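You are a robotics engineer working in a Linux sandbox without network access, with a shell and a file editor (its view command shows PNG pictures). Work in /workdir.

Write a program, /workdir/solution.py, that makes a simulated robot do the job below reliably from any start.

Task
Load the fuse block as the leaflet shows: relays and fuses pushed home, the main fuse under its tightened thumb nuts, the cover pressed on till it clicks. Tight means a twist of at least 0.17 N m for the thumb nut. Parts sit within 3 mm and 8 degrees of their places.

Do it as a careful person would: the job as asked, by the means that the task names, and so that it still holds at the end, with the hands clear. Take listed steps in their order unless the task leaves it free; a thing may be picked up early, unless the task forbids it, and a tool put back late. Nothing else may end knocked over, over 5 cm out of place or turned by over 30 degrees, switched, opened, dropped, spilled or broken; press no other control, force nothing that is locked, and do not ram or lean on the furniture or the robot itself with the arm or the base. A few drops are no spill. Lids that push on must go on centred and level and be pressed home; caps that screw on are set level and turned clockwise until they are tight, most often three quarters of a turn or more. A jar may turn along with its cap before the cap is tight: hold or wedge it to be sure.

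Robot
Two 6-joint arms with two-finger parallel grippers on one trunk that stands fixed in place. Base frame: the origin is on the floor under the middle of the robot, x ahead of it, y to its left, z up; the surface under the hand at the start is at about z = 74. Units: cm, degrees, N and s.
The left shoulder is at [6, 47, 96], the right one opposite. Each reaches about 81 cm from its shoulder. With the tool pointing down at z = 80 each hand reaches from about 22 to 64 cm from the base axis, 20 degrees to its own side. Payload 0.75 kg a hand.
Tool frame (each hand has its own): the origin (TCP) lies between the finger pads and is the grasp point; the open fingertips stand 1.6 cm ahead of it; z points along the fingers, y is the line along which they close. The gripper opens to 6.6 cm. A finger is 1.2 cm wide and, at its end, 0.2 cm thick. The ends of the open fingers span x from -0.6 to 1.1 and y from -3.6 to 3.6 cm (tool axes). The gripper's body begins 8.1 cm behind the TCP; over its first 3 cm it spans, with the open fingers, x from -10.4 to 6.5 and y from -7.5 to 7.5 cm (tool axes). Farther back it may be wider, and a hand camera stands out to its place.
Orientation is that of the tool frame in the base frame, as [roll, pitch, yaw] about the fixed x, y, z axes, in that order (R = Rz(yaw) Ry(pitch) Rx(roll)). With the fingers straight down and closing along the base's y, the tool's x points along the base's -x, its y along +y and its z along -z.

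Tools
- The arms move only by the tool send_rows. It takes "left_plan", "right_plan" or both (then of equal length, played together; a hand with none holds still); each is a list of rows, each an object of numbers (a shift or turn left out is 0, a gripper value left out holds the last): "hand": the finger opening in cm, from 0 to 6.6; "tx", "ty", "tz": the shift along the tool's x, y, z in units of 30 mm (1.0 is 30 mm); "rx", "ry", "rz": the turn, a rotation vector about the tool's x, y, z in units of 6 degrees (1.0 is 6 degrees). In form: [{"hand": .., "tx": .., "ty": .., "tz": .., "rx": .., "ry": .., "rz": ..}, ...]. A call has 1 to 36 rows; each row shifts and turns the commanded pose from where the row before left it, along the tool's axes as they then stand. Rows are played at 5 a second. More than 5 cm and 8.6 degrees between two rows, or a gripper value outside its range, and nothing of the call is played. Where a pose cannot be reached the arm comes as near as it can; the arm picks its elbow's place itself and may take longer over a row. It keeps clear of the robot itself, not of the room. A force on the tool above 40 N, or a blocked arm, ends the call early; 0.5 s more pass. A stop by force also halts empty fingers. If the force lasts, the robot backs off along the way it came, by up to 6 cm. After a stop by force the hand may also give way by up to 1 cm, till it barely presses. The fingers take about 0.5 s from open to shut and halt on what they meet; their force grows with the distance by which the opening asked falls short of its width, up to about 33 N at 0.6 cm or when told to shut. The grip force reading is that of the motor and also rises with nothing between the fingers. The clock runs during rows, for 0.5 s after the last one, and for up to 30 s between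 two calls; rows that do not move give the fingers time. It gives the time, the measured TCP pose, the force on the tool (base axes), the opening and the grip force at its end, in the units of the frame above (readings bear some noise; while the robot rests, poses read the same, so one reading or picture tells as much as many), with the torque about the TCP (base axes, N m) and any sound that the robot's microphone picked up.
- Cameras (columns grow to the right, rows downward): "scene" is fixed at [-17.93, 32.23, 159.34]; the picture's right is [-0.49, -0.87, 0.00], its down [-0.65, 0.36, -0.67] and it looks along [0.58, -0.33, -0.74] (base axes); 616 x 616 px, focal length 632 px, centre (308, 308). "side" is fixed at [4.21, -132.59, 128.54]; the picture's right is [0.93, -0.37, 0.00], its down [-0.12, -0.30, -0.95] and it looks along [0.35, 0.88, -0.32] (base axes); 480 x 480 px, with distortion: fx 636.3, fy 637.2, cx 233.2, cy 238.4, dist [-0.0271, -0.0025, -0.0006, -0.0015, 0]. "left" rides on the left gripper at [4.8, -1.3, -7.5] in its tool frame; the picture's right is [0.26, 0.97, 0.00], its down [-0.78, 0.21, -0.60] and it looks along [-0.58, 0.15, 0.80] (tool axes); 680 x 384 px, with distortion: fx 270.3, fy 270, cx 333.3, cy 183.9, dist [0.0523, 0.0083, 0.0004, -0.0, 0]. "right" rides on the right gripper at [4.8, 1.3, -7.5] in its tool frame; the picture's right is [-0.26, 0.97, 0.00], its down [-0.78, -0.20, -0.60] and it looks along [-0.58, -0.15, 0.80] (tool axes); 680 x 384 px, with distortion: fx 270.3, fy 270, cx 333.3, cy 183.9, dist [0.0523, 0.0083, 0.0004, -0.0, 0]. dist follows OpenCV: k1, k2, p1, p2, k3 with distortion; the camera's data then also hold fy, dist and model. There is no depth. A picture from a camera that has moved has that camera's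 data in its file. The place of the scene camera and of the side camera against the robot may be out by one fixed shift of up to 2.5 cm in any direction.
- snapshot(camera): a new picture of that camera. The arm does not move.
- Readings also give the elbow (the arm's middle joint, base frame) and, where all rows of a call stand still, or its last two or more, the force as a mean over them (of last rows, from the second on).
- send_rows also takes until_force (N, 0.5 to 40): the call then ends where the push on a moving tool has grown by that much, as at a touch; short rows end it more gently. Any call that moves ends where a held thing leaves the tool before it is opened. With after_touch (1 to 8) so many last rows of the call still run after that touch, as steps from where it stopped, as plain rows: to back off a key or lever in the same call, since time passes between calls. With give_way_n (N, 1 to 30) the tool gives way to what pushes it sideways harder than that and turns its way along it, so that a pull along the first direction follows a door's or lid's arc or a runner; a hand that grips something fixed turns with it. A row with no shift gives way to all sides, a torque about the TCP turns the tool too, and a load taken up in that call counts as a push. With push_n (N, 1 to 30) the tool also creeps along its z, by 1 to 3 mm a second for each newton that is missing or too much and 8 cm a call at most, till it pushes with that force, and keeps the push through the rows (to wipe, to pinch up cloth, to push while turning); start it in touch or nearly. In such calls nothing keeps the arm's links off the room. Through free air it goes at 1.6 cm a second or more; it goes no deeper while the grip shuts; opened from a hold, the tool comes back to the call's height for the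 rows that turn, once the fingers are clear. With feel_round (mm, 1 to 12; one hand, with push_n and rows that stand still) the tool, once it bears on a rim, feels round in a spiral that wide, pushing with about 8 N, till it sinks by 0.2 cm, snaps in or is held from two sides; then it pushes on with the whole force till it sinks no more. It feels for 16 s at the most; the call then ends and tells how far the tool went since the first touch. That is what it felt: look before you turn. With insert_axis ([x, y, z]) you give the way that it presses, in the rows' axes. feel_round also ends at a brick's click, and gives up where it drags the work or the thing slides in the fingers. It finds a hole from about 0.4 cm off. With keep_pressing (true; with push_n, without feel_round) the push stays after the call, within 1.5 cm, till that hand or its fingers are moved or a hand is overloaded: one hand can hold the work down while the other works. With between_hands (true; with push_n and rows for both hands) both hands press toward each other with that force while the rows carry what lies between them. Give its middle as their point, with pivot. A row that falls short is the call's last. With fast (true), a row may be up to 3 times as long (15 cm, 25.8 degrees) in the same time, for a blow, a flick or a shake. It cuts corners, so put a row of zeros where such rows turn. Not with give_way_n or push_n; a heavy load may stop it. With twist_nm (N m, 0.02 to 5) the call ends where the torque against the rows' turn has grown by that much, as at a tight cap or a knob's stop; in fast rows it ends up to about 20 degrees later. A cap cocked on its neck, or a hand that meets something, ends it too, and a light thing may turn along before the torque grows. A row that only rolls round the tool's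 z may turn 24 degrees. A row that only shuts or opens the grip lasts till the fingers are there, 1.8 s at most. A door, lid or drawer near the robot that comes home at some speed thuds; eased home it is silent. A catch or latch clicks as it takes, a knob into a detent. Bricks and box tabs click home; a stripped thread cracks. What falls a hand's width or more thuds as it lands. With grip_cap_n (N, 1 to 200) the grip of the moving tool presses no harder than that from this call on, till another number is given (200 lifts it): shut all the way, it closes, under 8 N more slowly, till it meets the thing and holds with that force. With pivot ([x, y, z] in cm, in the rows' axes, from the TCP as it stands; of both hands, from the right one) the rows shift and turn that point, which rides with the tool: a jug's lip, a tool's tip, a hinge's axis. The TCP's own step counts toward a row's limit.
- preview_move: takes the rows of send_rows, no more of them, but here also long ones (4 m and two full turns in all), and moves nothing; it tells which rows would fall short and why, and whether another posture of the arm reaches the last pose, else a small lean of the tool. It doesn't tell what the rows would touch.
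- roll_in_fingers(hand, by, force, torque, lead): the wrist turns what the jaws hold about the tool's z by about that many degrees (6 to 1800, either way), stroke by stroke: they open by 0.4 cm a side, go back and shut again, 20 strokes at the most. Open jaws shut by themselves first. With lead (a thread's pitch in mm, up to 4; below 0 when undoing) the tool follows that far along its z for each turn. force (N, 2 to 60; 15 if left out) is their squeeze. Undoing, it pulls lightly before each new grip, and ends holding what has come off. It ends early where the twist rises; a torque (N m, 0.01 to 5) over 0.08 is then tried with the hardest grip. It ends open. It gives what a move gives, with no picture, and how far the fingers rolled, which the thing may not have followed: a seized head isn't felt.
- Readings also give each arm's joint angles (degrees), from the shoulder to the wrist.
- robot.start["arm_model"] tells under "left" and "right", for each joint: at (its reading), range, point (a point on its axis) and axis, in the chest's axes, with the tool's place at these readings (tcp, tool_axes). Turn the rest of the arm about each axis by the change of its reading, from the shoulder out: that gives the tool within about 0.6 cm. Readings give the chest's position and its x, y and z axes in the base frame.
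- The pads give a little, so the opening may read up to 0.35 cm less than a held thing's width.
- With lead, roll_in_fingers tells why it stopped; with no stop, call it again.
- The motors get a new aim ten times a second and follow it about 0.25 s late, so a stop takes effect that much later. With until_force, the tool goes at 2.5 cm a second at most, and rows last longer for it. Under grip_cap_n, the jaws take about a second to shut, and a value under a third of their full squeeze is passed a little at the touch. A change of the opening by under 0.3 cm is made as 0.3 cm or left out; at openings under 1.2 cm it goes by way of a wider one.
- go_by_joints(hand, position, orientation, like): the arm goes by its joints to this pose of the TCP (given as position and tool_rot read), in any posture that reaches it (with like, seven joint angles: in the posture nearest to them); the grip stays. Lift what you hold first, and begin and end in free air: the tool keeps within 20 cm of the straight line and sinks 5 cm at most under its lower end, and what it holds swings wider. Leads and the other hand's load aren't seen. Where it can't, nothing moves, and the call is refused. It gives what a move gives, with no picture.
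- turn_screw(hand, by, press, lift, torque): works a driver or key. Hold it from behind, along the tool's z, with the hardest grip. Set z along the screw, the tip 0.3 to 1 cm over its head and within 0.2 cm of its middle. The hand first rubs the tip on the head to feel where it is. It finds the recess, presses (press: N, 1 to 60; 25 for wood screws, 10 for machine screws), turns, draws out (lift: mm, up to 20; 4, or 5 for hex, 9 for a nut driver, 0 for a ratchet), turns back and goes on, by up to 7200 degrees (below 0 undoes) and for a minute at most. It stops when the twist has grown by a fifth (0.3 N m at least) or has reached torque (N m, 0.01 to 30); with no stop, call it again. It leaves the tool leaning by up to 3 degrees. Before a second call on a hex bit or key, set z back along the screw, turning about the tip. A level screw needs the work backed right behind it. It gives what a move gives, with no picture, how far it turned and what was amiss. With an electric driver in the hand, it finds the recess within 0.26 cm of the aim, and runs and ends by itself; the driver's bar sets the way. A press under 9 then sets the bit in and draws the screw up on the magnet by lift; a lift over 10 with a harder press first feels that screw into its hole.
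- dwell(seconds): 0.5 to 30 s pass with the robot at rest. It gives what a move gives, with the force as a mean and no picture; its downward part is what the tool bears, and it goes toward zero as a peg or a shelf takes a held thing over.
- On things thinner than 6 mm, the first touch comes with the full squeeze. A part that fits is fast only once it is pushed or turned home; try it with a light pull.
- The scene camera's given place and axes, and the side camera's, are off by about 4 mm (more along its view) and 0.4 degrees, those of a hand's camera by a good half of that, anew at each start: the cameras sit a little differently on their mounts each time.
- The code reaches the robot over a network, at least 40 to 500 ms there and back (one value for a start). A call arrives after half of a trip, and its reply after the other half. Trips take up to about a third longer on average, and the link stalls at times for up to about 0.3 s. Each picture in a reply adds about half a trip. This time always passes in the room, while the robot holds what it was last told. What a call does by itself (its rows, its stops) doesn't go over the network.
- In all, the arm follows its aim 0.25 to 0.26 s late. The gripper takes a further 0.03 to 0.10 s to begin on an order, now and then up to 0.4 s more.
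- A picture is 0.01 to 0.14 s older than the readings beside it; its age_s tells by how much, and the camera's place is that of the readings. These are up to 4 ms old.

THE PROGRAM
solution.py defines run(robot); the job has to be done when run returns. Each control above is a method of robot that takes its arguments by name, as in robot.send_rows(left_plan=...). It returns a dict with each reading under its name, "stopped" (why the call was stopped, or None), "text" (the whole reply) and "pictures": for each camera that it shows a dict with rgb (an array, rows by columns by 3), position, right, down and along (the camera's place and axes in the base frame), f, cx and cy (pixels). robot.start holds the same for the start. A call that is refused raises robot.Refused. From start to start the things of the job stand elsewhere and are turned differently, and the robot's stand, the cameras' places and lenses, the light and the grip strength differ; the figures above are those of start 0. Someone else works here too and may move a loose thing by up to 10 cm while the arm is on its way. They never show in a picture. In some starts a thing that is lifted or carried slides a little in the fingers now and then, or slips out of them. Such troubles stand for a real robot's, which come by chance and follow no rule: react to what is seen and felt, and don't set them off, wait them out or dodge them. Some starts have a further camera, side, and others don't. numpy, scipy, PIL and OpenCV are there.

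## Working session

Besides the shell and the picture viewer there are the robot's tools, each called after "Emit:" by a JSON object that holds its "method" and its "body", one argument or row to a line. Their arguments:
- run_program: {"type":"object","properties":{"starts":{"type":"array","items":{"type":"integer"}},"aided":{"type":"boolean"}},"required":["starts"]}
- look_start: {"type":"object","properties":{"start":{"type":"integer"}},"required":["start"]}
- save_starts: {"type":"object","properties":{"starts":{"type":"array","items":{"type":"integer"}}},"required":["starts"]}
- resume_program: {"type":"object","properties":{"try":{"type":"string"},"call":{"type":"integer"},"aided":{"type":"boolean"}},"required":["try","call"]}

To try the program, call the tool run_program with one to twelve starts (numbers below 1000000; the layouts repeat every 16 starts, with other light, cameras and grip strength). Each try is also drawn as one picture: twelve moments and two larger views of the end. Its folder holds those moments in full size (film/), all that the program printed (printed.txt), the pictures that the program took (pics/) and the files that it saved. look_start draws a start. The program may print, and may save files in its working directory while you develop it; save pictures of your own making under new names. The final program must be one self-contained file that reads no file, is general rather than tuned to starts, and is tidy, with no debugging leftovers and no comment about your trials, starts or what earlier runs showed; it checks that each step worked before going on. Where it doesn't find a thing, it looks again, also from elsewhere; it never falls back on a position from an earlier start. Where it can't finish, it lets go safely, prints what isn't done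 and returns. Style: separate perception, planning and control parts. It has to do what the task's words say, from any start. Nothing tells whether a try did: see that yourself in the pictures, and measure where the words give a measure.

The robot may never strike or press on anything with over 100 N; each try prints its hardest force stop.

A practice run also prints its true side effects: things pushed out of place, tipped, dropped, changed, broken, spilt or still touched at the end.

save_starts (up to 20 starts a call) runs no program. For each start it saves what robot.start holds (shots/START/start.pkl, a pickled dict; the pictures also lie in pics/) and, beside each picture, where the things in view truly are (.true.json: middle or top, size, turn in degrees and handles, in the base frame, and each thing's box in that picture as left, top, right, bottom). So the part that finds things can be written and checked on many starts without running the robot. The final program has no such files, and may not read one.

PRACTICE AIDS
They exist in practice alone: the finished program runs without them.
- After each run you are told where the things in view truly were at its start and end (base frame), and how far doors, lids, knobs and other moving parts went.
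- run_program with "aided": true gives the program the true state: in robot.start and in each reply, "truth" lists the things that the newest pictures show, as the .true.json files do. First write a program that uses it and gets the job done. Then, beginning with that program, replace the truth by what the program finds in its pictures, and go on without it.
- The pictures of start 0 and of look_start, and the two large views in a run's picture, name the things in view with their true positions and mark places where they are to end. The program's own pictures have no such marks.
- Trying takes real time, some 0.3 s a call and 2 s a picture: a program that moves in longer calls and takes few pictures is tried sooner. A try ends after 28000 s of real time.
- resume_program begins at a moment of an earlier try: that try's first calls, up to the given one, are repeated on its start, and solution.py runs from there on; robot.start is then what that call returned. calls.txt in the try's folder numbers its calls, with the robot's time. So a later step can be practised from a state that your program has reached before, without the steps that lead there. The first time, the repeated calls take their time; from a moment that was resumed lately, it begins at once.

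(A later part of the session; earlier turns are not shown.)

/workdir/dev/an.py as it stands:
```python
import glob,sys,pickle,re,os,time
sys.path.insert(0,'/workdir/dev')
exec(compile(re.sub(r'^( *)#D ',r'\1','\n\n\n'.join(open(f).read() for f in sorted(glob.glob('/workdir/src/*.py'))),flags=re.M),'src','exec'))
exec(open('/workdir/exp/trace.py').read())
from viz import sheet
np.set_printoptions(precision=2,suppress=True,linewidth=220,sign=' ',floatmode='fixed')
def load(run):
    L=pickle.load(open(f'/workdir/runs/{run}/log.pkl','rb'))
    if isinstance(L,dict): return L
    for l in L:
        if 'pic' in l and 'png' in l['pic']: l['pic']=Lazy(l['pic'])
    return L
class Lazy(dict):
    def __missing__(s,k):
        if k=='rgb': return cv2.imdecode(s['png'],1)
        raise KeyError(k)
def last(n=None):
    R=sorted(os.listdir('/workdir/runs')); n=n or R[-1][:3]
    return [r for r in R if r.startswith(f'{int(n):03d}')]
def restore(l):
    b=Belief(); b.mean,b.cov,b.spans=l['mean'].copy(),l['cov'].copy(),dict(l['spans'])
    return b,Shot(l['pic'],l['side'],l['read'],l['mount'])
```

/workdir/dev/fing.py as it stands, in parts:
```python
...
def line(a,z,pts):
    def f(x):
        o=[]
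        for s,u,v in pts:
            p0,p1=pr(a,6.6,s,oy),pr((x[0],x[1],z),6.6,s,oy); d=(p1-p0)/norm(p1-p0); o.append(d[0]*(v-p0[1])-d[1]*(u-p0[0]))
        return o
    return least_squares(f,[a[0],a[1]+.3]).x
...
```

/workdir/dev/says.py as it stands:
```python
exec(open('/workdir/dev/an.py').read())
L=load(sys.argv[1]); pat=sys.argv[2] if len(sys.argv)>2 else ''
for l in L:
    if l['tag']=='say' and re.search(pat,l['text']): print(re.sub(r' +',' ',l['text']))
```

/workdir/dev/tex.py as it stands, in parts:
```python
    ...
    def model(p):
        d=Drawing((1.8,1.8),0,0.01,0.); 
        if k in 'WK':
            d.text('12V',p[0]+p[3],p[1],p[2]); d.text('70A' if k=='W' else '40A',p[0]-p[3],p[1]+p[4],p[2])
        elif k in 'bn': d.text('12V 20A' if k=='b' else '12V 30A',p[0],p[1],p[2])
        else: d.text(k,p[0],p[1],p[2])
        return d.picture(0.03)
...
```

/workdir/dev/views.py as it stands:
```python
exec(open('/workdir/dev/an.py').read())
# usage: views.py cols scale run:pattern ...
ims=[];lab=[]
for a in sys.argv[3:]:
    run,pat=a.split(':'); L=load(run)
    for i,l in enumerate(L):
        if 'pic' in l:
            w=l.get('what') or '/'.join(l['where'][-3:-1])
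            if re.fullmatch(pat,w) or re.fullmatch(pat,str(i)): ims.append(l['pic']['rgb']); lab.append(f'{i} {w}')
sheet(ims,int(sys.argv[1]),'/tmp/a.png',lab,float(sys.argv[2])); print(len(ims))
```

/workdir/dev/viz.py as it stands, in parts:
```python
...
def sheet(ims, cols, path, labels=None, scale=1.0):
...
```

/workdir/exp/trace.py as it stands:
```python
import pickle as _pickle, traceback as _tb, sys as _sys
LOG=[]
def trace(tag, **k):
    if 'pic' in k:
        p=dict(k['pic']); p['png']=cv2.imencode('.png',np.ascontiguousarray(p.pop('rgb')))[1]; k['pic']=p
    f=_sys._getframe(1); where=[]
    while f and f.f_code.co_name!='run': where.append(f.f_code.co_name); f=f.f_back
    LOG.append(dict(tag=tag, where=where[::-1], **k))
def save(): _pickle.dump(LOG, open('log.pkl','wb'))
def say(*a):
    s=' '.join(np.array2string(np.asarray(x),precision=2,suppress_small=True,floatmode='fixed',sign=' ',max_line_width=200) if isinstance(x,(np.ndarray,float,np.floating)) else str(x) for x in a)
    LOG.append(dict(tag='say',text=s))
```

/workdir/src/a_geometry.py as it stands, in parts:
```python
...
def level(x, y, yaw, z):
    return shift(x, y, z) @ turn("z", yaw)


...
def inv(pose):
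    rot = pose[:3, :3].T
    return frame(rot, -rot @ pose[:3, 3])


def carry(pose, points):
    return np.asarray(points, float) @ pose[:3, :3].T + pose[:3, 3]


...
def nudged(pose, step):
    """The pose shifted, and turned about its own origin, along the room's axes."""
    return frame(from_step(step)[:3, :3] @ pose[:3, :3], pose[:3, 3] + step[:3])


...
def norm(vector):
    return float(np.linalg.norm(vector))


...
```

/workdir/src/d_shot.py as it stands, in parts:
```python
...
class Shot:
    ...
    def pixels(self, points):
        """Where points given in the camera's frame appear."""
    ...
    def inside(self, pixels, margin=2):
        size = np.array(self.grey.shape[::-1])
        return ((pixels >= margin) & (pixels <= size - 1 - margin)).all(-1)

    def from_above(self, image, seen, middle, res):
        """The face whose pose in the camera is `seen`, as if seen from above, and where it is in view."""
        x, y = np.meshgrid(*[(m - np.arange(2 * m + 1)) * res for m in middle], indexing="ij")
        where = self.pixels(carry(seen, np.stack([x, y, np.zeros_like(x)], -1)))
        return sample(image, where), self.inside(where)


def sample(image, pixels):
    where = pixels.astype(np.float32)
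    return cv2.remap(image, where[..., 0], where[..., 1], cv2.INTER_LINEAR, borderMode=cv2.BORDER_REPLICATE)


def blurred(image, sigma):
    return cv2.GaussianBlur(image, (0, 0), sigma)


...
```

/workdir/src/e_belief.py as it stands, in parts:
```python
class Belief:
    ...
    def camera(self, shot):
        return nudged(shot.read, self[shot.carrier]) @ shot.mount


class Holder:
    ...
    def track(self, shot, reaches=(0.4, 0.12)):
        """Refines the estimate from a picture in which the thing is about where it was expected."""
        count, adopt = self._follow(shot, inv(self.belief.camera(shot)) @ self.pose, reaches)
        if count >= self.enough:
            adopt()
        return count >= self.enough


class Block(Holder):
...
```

Emit:
{"method": "run_program", "body": {
  "starts": [0,12],
  "aided": true
}}

```text
start 0: the program ran to its end; ended at 106 s after 68 calls; force stops 0; side effects: none; picture: runs/013_start0/film.png
truly, at the start (base frame, cm): main fuse middle [53.6, -22.5, 74.7], turned -109.0 degrees; large relay middle [47.0, 34.6, 76.5], turned 91.0 degrees; large relay middle [47.0, 40.1, 76.5], turned 91.0 degrees; large relay middle [47.1, 29.1, 76.5], turned 91.0 degrees; small relay middle [47.1, 23.6, 76.5], turned 91.0 degrees; small relay middle [41.4, 18.0, 76.5], turned 91.0 degrees; small relay middle [41.3, 23.5, 76.5], turned 91.0 degrees; small relay middle [47.2, 18.1, 76.5], turned 91.0 degrees; maxi fuse middle [36.5, 29.0, 76.2], turned 91.0 degrees; maxi fuse middle [41.2, 34.5, 76.2], turned 91.0 degrees; maxi fuse middle [36.4, 40.0, 76.2], turned 91.0 degrees; maxi fuse middle [36.6, 18.0, 76.2], turned 91.0 degrees; maxi fuse middle [36.4, 34.5, 76.2], turned 91.0 degrees; maxi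 fuse middle [41.2, 40.0, 76.2], turned 91.0 degrees; maxi fuse middle [36.5, 23.5, 76.2], turned 91.0 degrees; maxi fuse middle [41.3, 29.0, 76.2], turned 91.0 degrees
truly, at the end (base frame, cm): main fuse middle [53.6, -22.5, 74.7], turned -109.0 degrees; large relay middle [47.0, 34.6, 76.5], turned 91.0 degrees; large relay middle [47.0, 40.1, 76.5], turned 91.0 degrees; large relay middle [47.1, 29.1, 76.5], turned 91.0 degrees; small relay middle [47.1, 23.6, 76.5], turned 91.0 degrees; small relay middle [41.4, 18.0, 76.5], turned 91.0 degrees; small relay middle [41.3, 23.5, 76.5], turned 91.0 degrees; small relay middle [47.2, 18.1, 76.5], turned 91.0 degrees; maxi fuse middle [36.5, 29.0, 76.2], turned 91.0 degrees; maxi fuse middle [41.2, 34.5, 76.2], turned 91.0 degrees; maxi fuse middle [36.4, 40.0, 76.2], turned 91.0 degrees; maxi fuse middle [36.6, 18.0, 76.2], turned 91.0 degrees; maxi fuse middle [36.4, 34.5, 76.2], turned 91.0 degrees; maxi fuse middle [41.2, 40.0, 76.2], turned 91.0 degrees; maxi fuse middle [36.5, 23.5, 76.2], turned 91.0 degrees; maxi fuse middle [41.3, 29.0, 76.2], turned 91.0 degrees

start 12: the program ran to its end; ended at 102 s after 66 calls; force stops 0; side effects: none; picture: runs/013_start12/film.png
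truly, at the start (base frame, cm): main fuse middle [41.2, -20.8, 74.7], turned -94.0 degrees; large relay middle [45.9, 38.3, 76.5], turned 114.0 degrees; large relay middle [43.7, 43.3, 76.5], turned 114.0 degrees; large relay middle [48.1, 33.3, 76.5], turned 114.0 degrees; small relay middle [50.3, 28.2, 76.5], turned 114.0 degrees; small relay middle [47.3, 20.9, 76.5], turned 114.0 degrees; small relay middle [45.0, 25.9, 76.5], turned 114.0 degrees; small relay middle [52.6, 23.2, 76.5], turned 114.0 degrees; maxi fuse middle [38.4, 29.0, 76.2], turned 114.0 degrees; maxi fuse middle [40.6, 35.9, 76.2], turned 114.0 degrees; maxi fuse middle [34.0, 39.0, 76.2], turned 114.0 degrees; maxi fuse middle [42.9, 18.9, 76.2], turned 114.0 degrees; maxi fuse middle [36.2, 34.0, 76.2], turned 114.0 degrees; maxi fuse middle [38.4, 41.0, 76.2], turned 114.0 degrees; maxi fuse middle [40.6, 23.9, 76.2], turned 114.0 degrees; maxi fuse middle [42.8, 30.9, 76.2], turned 114.0 degrees
truly, at the end (base frame, cm): main fuse middle [41.2, -20.8, 74.7], turned -94.0 degrees; large relay middle [45.9, 38.3, 76.5], turned 114.0 degrees; large relay middle [43.7, 43.3, 76.5], turned 114.0 degrees; large relay middle [48.1, 33.3, 76.5], turned 114.0 degrees; small relay middle [50.3, 28.2, 76.5], turned 114.0 degrees; small relay middle [47.3, 20.9, 76.5], turned 114.0 degrees; small relay middle [45.0, 25.9, 76.5], turned 114.0 degrees; small relay middle [52.6, 23.2, 76.5], turned 114.0 degrees; maxi fuse middle [38.4, 29.0, 76.2], turned 114.0 degrees; maxi fuse middle [40.6, 35.9, 76.2], turned 114.0 degrees; maxi fuse middle [34.0, 39.0, 76.2], turned 114.0 degrees; maxi fuse middle [42.9, 18.9, 76.2], turned 114.0 degrees; maxi fuse middle [36.2, 34.0, 76.2], turned 114.0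 degrees; maxi fuse middle [38.4, 41.0, 76.2], turned 114.0 degrees; maxi fuse middle [40.6, 23.9, 76.2], turned 114.0 degrees; maxi fuse middle [42.8, 30.9, 76.2], turned 114.0 degrees
```

```bash
cd /workdir && python3 dev/says.py 013_start0 far;python3 dev/says.py 013_start12 far; python3 dev/views.py 2 1 "013_start12:mf(4|2|side|top)|nutside|nut2"
```

```text
far mftop
7
```

View /tmp/a.png

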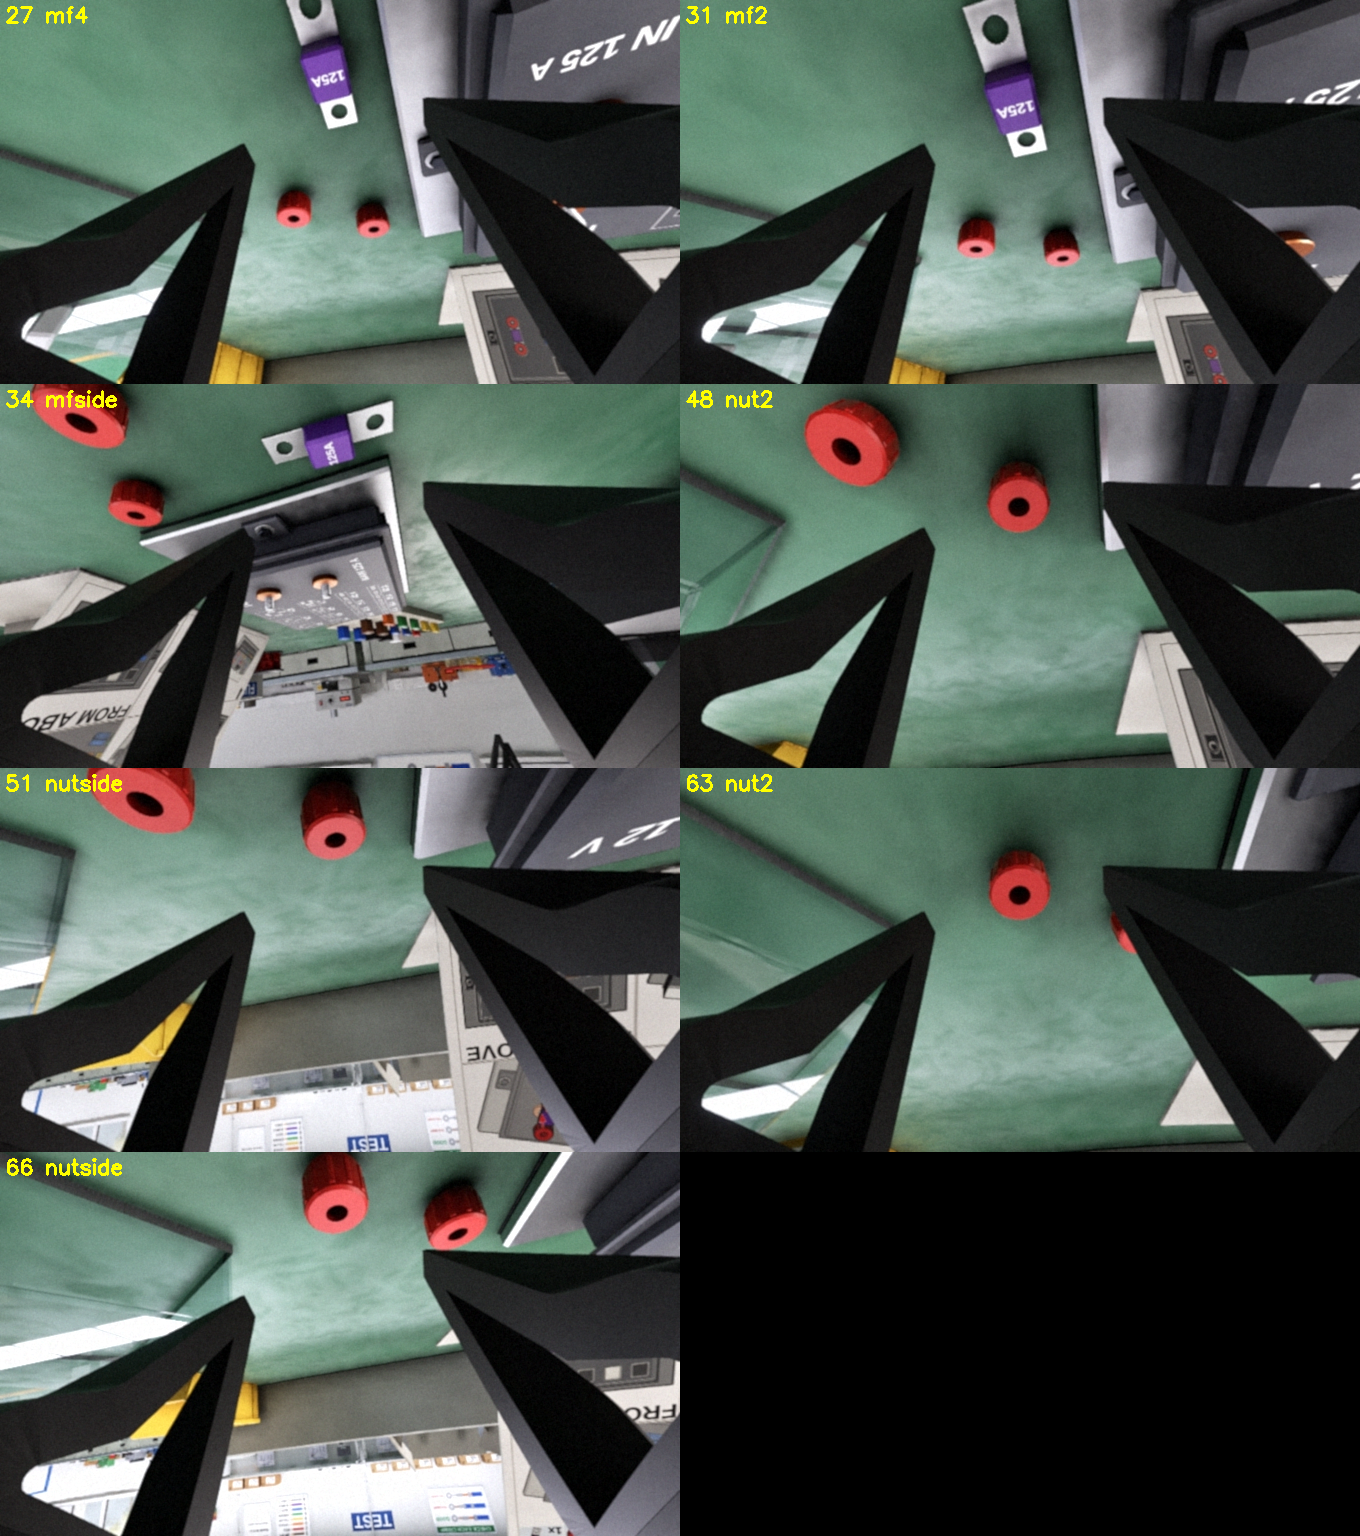

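```bash
cd /workdir && python3 dev/views.py 2 1 "013_start0:cov(14|4|side|side2)|blk[2456]"
```

```text
8
```

View /tmp/a.png

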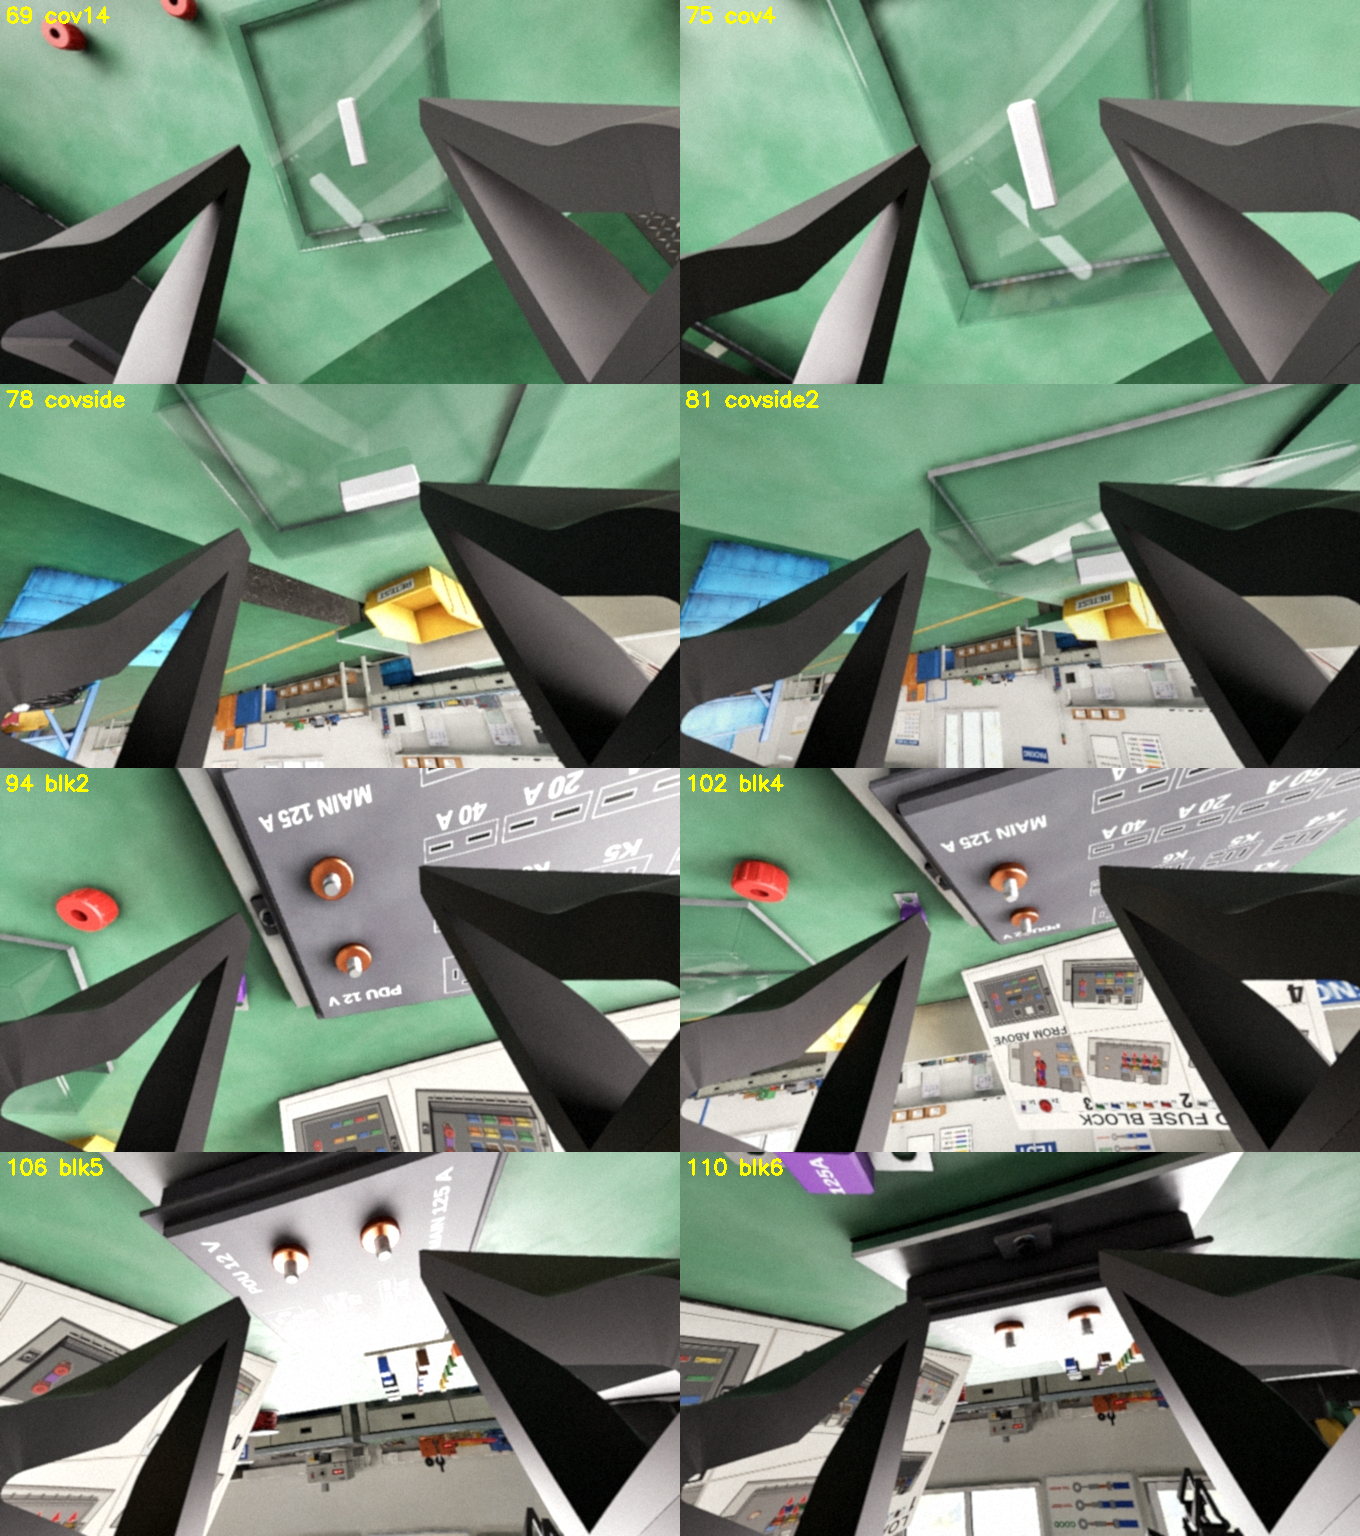

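```bash
cd /workdir && cat > dev/dims.py <<'EOF'
exec(open('/workdir/dev/an.py').read())
from scipy.optimize import least_squares
def ring(r,z,x=0.,y=0.):
    a=np.linspace(0,2*np.pi,24,endpoint=False); return np.c_[x+r*np.cos(a),y+r*np.sin(a),np.full(24,z)]
def cuboid(hx,hy,*zs): return np.array([(a*hx,b*hy,z) for z in zs for a in(-1,1) for b in(-1,1)],float)
RED,PURPLE,PALE,BRIGHT=np.array([1,-1,0.]),np.array([0,-1,1.]),np.array([.5,-1,.5])*2,np.array([.5,0,.5])
def match(shot,seen,solid,reach,least=2.5):
    out=[]
    for k,(ch,V) in enumerate(solid):
        im=blurred(shot.rgb@ch.astype(np.float32),0.8); px=shot.pixels(carry(seen,V))
        h=cv2.convexHull(px.astype(np.float32),returnPoints=False).ravel()
        for a,b in zip(h,np.roll(h,-1)):
            n=int(np.clip(norm(px[b]-px[a])/6,1,14)); 
            for t in (np.arange(n)+.5)/n:
                P=V[a]+(V[b]-V[a])*t; p,q=shot.pixels(carry(seen,[P,P+(V[b]-V[a])*.01])); d=(q-p)/norm(q-p); nr=np.array([d[1],-d[0]])
                if not shot.inside(p,4): continue
                s=np.arange(-reach-1,reach+1.01,.5); pr=sample(im,(p+s[:,None]*nr)[None])[0]; g=pr[:-2]-pr[2:]; i=g.argmax()
                if 0<i<len(g)-1 and g[i]>least:
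                    o=s[1+i]+.25*(g[i-1]-g[i+1])/(g[i-1]-2*g[i]+g[i+1]); out.append((k,a,b,t,*(p+o*nr),*nr))
    return np.array(out).reshape(-1,8)
def bundle(groups,model,d0,sig,zsig=0.15,reaches=(14,10,6,4,3,2),show=None):
    """groups: [(looks, (x,y,z,yaw))]"""
    data=[]
    for looks,p in groups:
        sh=[]
        for l in looks:
            b,s=restore(l); Block(b).track(s) if 'block' in b.spans else None; sh.append((s,b[s.carrier].copy(),b['block'].copy()))
        data.append(sh)
    nd=len(d0); x=np.r_[d0,np.concatenate([np.r_[p,np.zeros(6*len(l))] for l,p in groups])]; x0=x.copy()
    S=np.r_[sig,np.concatenate([np.r_[5,5,zsig,10,np.tile([.08,.08,.08,.25,.25,.25],len(l))] for l,p in groups])]
    def seens(x):
        i=nd; out=[]
        for sh in data:
            P=level(x[i],x[i+1],x[i+3],x[i+2]); i+=4
            for s,dl,_ in sh: out.append((s,inv(nudged(s.read,dl+x[i:i+6])@s.mount)@P)); i+=6
        return out
    for reach in reaches:
        M=[match(s,se,model(x[:nd]),reach) for s,se in seens(x)]
        def f(x):
            so=model(x[:nd]); off=np.cumsum([0]+[len(v) for _,v in so]); V=np.vstack([v for _,v in so]); r=[]
            for (s,se),m in zip(seens(x),M):
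                k=off[m[:,0].astype(int)]; A,B=V[k+m[:,1].astype(int)],V[k+m[:,2].astype(int)]
                e=((s.pixels(carry(se,A+(B-A)*m[:,3:4]))-m[:,4:6])*m[:,6:8]).sum(1)/max(.5,reach/6); r.append(np.sign(e)*np.sqrt(np.log1p(e*e)))
            return np.r_[np.concatenate(r),(x-x0)/S]
        R=least_squares(f,x,x_scale=S,max_nfev=12); x=R.x
    C=np.linalg.inv(R.jac.T@R.jac); print('dims',np.round(x[:nd],3).tolist(),'+-',np.round(np.sqrt(np.diag(C))[:nd],3).tolist(),'n',[len(m) for m in M],'rms',np.sqrt(np.mean(R.fun**2)).round(2))
    i=nd
    for sh in data: print('  pose',x[i:i+4],'blk',sh[-1][2]); i+=4+6*len(sh)
    ims=[]
    for s,se in seens(x):
        allp=s.pixels(carry(se,np.vstack([v for _,v in model(x[:nd])]))); allp=np.clip(allp,0,(680,384)); c=(allp.max(0)+allp.min(0))/2; w=max(allp.max(0)-allp.min(0))*1.15+10; k=260/w
        im=cv2.warpAffine(s.rgb.astype(np.uint8),np.array([[k,0,130-k*c[0]],[0,k,130-k*c[1]]]),(260,260),flags=cv2.INTER_CUBIC)
        for ch,V in model(x[:nd]):
            px=((s.pixels(carry(se,V))-c)*k+130).astype(np.float32); cv2.polylines(im,[np.round(cv2.convexHull(px)*16).astype(np.int32)],True,(255,255,0),1,cv2.LINE_AA,4)
        ims.append(im)
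    return x,ims
def looks(run,pat): return [l for l in load(run) if l['tag']=='look' and re.fullmatch(pat,l.get('what',''))]
if __name__=='__main__':
    fuse=lambda d:[(PURPLE,cuboid(d[0],d[1],d[2],d[3])),(PALE,cuboid(d[4],d[5],d[6])),(-PALE,ring(d[7],d[6],d[8])),(-PALE,ring(d[7],d[6],-d[8]))]
    x,i1=bundle([(looks('013_start0','mf.*'),(53.6,-22.5,74,-19)),(looks('013_start12','mf.*'),(41.2,-20.8,74,-4))],fuse,[1.1,.95,0.05,1.4,3.5,.85,.15,.42,2.55],[.3,.3,.2,.3,.05,.3,.2,.2,.1],reaches=(20,14,10,6,4,3,2))
    nut=lambda d:[(RED,ring(d[0],d[1])),(-RED,ring(d[2],d[1])),(RED,np.r_[ring(d[3],0),ring(d[3],d[4])])]
    a,b=looks('013_start0','nut.*'),looks('013_start12','nut.*')
    x,i2=bundle([(a[:4],(44.5,-27.3,74,0)),(a[4:],(34.3,-21.7,74,0)),(b[:4],(53.1,-21.8,74,0)),(b[4:],(49.6,-26.7,74,0))],nut,[1.15,1.8,.38,1.2,1.7],[.3,.5,.2,.3,.5],reaches=(20,14,10,6,4,3,2))
    sheet(i1+i2[::2],6,'/tmp/a.png')
EOF
time python3 dev/dims.py
```

```text
dims [1.218, 0.971, 0.908, 0.953, 3.582, 0.953, -0.164, 0.417, 2.569] +- [0.007, 0.005, 0.089, 0.089, 0.015, 0.005, 0.09, 0.003, 0.011] n [98, 103, 110, 105, 104, 81, 91, 100, 106] rms 0.92
  pose [ 53.59 -22.42  74.22 -20.77] blk [47.92 -3.79 -0.20]
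  pose [ 41.13 -20.60  73.97  -4.04] blk [47.90 -3.61 -0.26]
dims [1.271, 1.451, 0.394, 1.269, 1.438] +- [0.008, 0.014, 0.003, 0.008, 0.017] n [68, 71, 70, 34, 68, 68, 69, 28, 68, 73, 73, 78, 68, 76, 74, 70] rms 0.81
  pose [ 44.79 -28.04  74.02  -5.15] blk [47.92 -3.79 -0.20]
  pose [ 34.90 -22.43  74.08   4.18] blk [47.92 -3.79 -0.20]
  pose [ 53.10 -21.15  74.02  -7.05] blk [47.90 -3.61 -0.26]
  pose [ 49.66 -26.14  73.97   4.89] blk [47.90 -3.61 -0.26]
real	0m21.426s
user	0m35.260s
sys	0m0.150s
```

View /tmp/a.png

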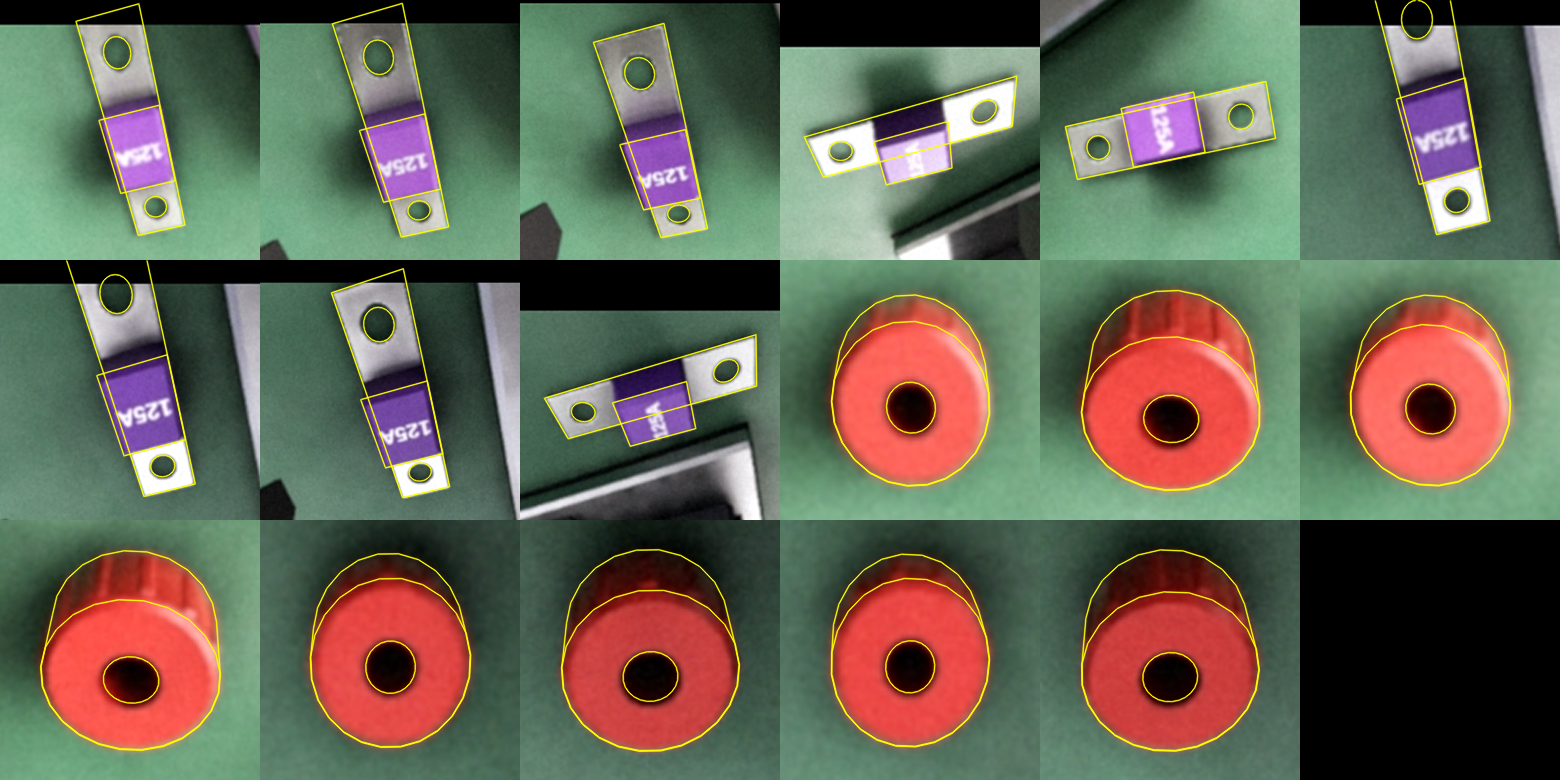

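```bash
cd /workdir && cat > dev/dims2.py <<'EOF'
__name__='x'
exec(open('/workdir/dev/dims.py').read())
W=np.array([1,-1,1.])*.7
a,b=looks('013_start0','cov.*'),looks('013_start12','cov.*')
# first: handle only
bar=lambda d:[(W,cuboid(d[0],d[1],d[2],d[3]))]
x,i1=bundle([(a[:4],(48.9,-45.1,74,-30)),(b[:4],(50.6,-47,74,31))],bar,[.6,2.5,5,6.3],[.3,.5,1.5,1.5],reaches=(25,20,14,10,6,4,3,2),zsig=0.01)
d=x[:4]; p1=x[4:8]; p2=x[32:36]
ims=[]
for ls,p in ((a,p1),(b,p2)):
    for l in (ls[0],ls[2]):
        bb,s=restore(l); se=inv(bb.camera(s))@level(p[0],p[1],p[3],74.1)
        v,_=s.from_above(s.rgb,se,np.array([220,280]),0.05); v=v.astype(np.uint8).copy()
        for k in range(-14,15): cv2.line(v,(280+20*k,215),(280+20*k,225 if k%5 else 235),(255,0,0),1); cv2.line(v,(275,220+20*k),(285 if k%5 else 295,220+20*k),(255,0,0),1)
        ims.append(v)
sheet(i1,4,'/tmp/b.png'); sheet(ims,2,'/tmp/c.png')
A,B=cv2.imread('/tmp/b.png'),cv2.imread('/tmp/c.png'); A=np.pad(A,((0,0),(0,B.shape[1]-A.shape[1]),(0,0))); cv2.imwrite('/tmp/a.png',np.vstack([A,B]))
EOF
time python3 dev/dims2.py
```

```text
dims [0.657, 2.895, 5.871, 6.021] +- [0.005, 0.018, 0.092, 0.087] n [28, 31, 36, 9, 28, 34, 35, 16] rms 0.58
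  pose [ 48.84 -45.82  74.00 -30.10] blk [47.92 -3.79 -0.20]
  pose [ 50.84 -46.70  74.00  31.32] blk [47.90 -3.61 -0.26]
real	0m4.241s
user	0m7.747s
sys	0m0.072s
```

View /tmp/a.png

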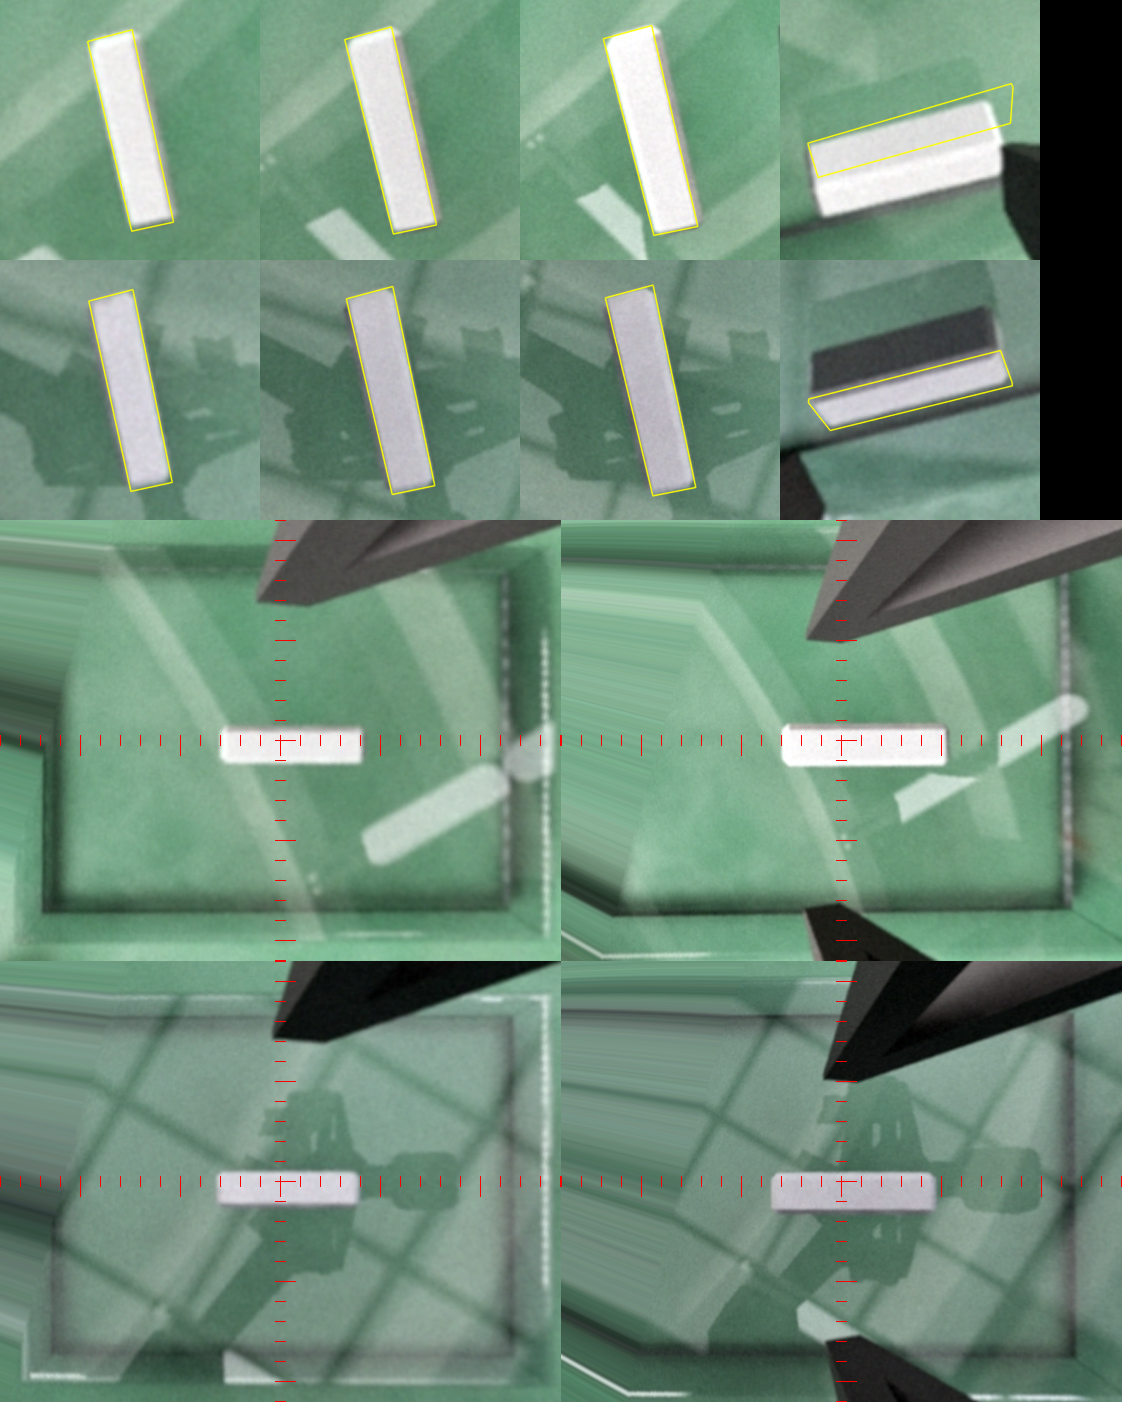

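```bash
cd /workdir && cat > dev/dims2.py <<'EOF'
__name__='x'
exec(open('/workdir/dev/dims.py').read())
a,b=looks('013_start0','cov.*'),looks('013_start12','cov.*')
bar=lambda d:[(BRIGHT,cuboid(d[0],d[1],d[3])),(PALE,cuboid(d[0],d[1],d[2],d[3]))]
x,i1=bundle([(a[:5],(48.84,-45.82,74,-30.1)),(b[:5],(50.84,-46.7,74,31.3))],bar,[.6,2.6,5.6,7.3],[.3,.5,1.5,1.5],reaches=(14,14,10,6,4,3,2),zsig=0.01)
# studs
a,b=looks('013_start0','blk[1-5]'),looks('013_start12','blk[1-5]')
COP=np.array([1,0,-1.])
stud=lambda d:[s for x0 in (2.55,-2.55) for s in ((COP,np.r_[ring(d[0],0,x0),ring(d[0],d[1],x0)]),(-COP,np.r_[ring(d[2],d[1],x0),ring(d[2],d[3],x0)]),(BRIGHT,ring(d[4],d[5],x0)))]
x,i2=bundle([(a,(47.92-.2-.03,-3.79-7.7,78.5,-.2)),(b,(47.9-.2-.03,-3.61-7.7,78.5,-.26))],stud,[1.05,.45,.33,1.6,.28,1.7],[.2,.2,.2,.5,.2,.5],reaches=(6,4,3,2),zsig=0.02)
sheet(i1+i2,5,'/tmp/a.png')
EOF
time python3 dev/dims2.py
```

```text
dims [0.715, 2.804, 4.777, 6.393] +- [0.004, 0.011, 0.062, 0.056] n [53, 59, 62, 56, 7, 52, 57, 62, 58, 21] rms 0.78
  pose [ 49.05 -45.97  74.00 -30.24] blk [47.92 -3.79 -0.20]
  pose [ 50.70 -46.74  74.00  31.52] blk [47.90 -3.61 -0.26]
dims [1.003, 0.459, 0.395, 1.344, 0.302, 1.529] +- [0.003, 0.016, 0.003, 0.018, 0.002, 0.014] n [128, 127, 75, 105, 38, 137, 131, 81, 41, 115] rms 0.83
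  pose [ 47.76 -11.45  78.53  -0.15] blk [47.89 -3.78  0.31]
  pose [ 47.75 -11.36  78.52  -0.04] blk [47.88 -3.61  0.10]
real	0m11.182s
user	0m19.859s
sys	0m0.122s
```

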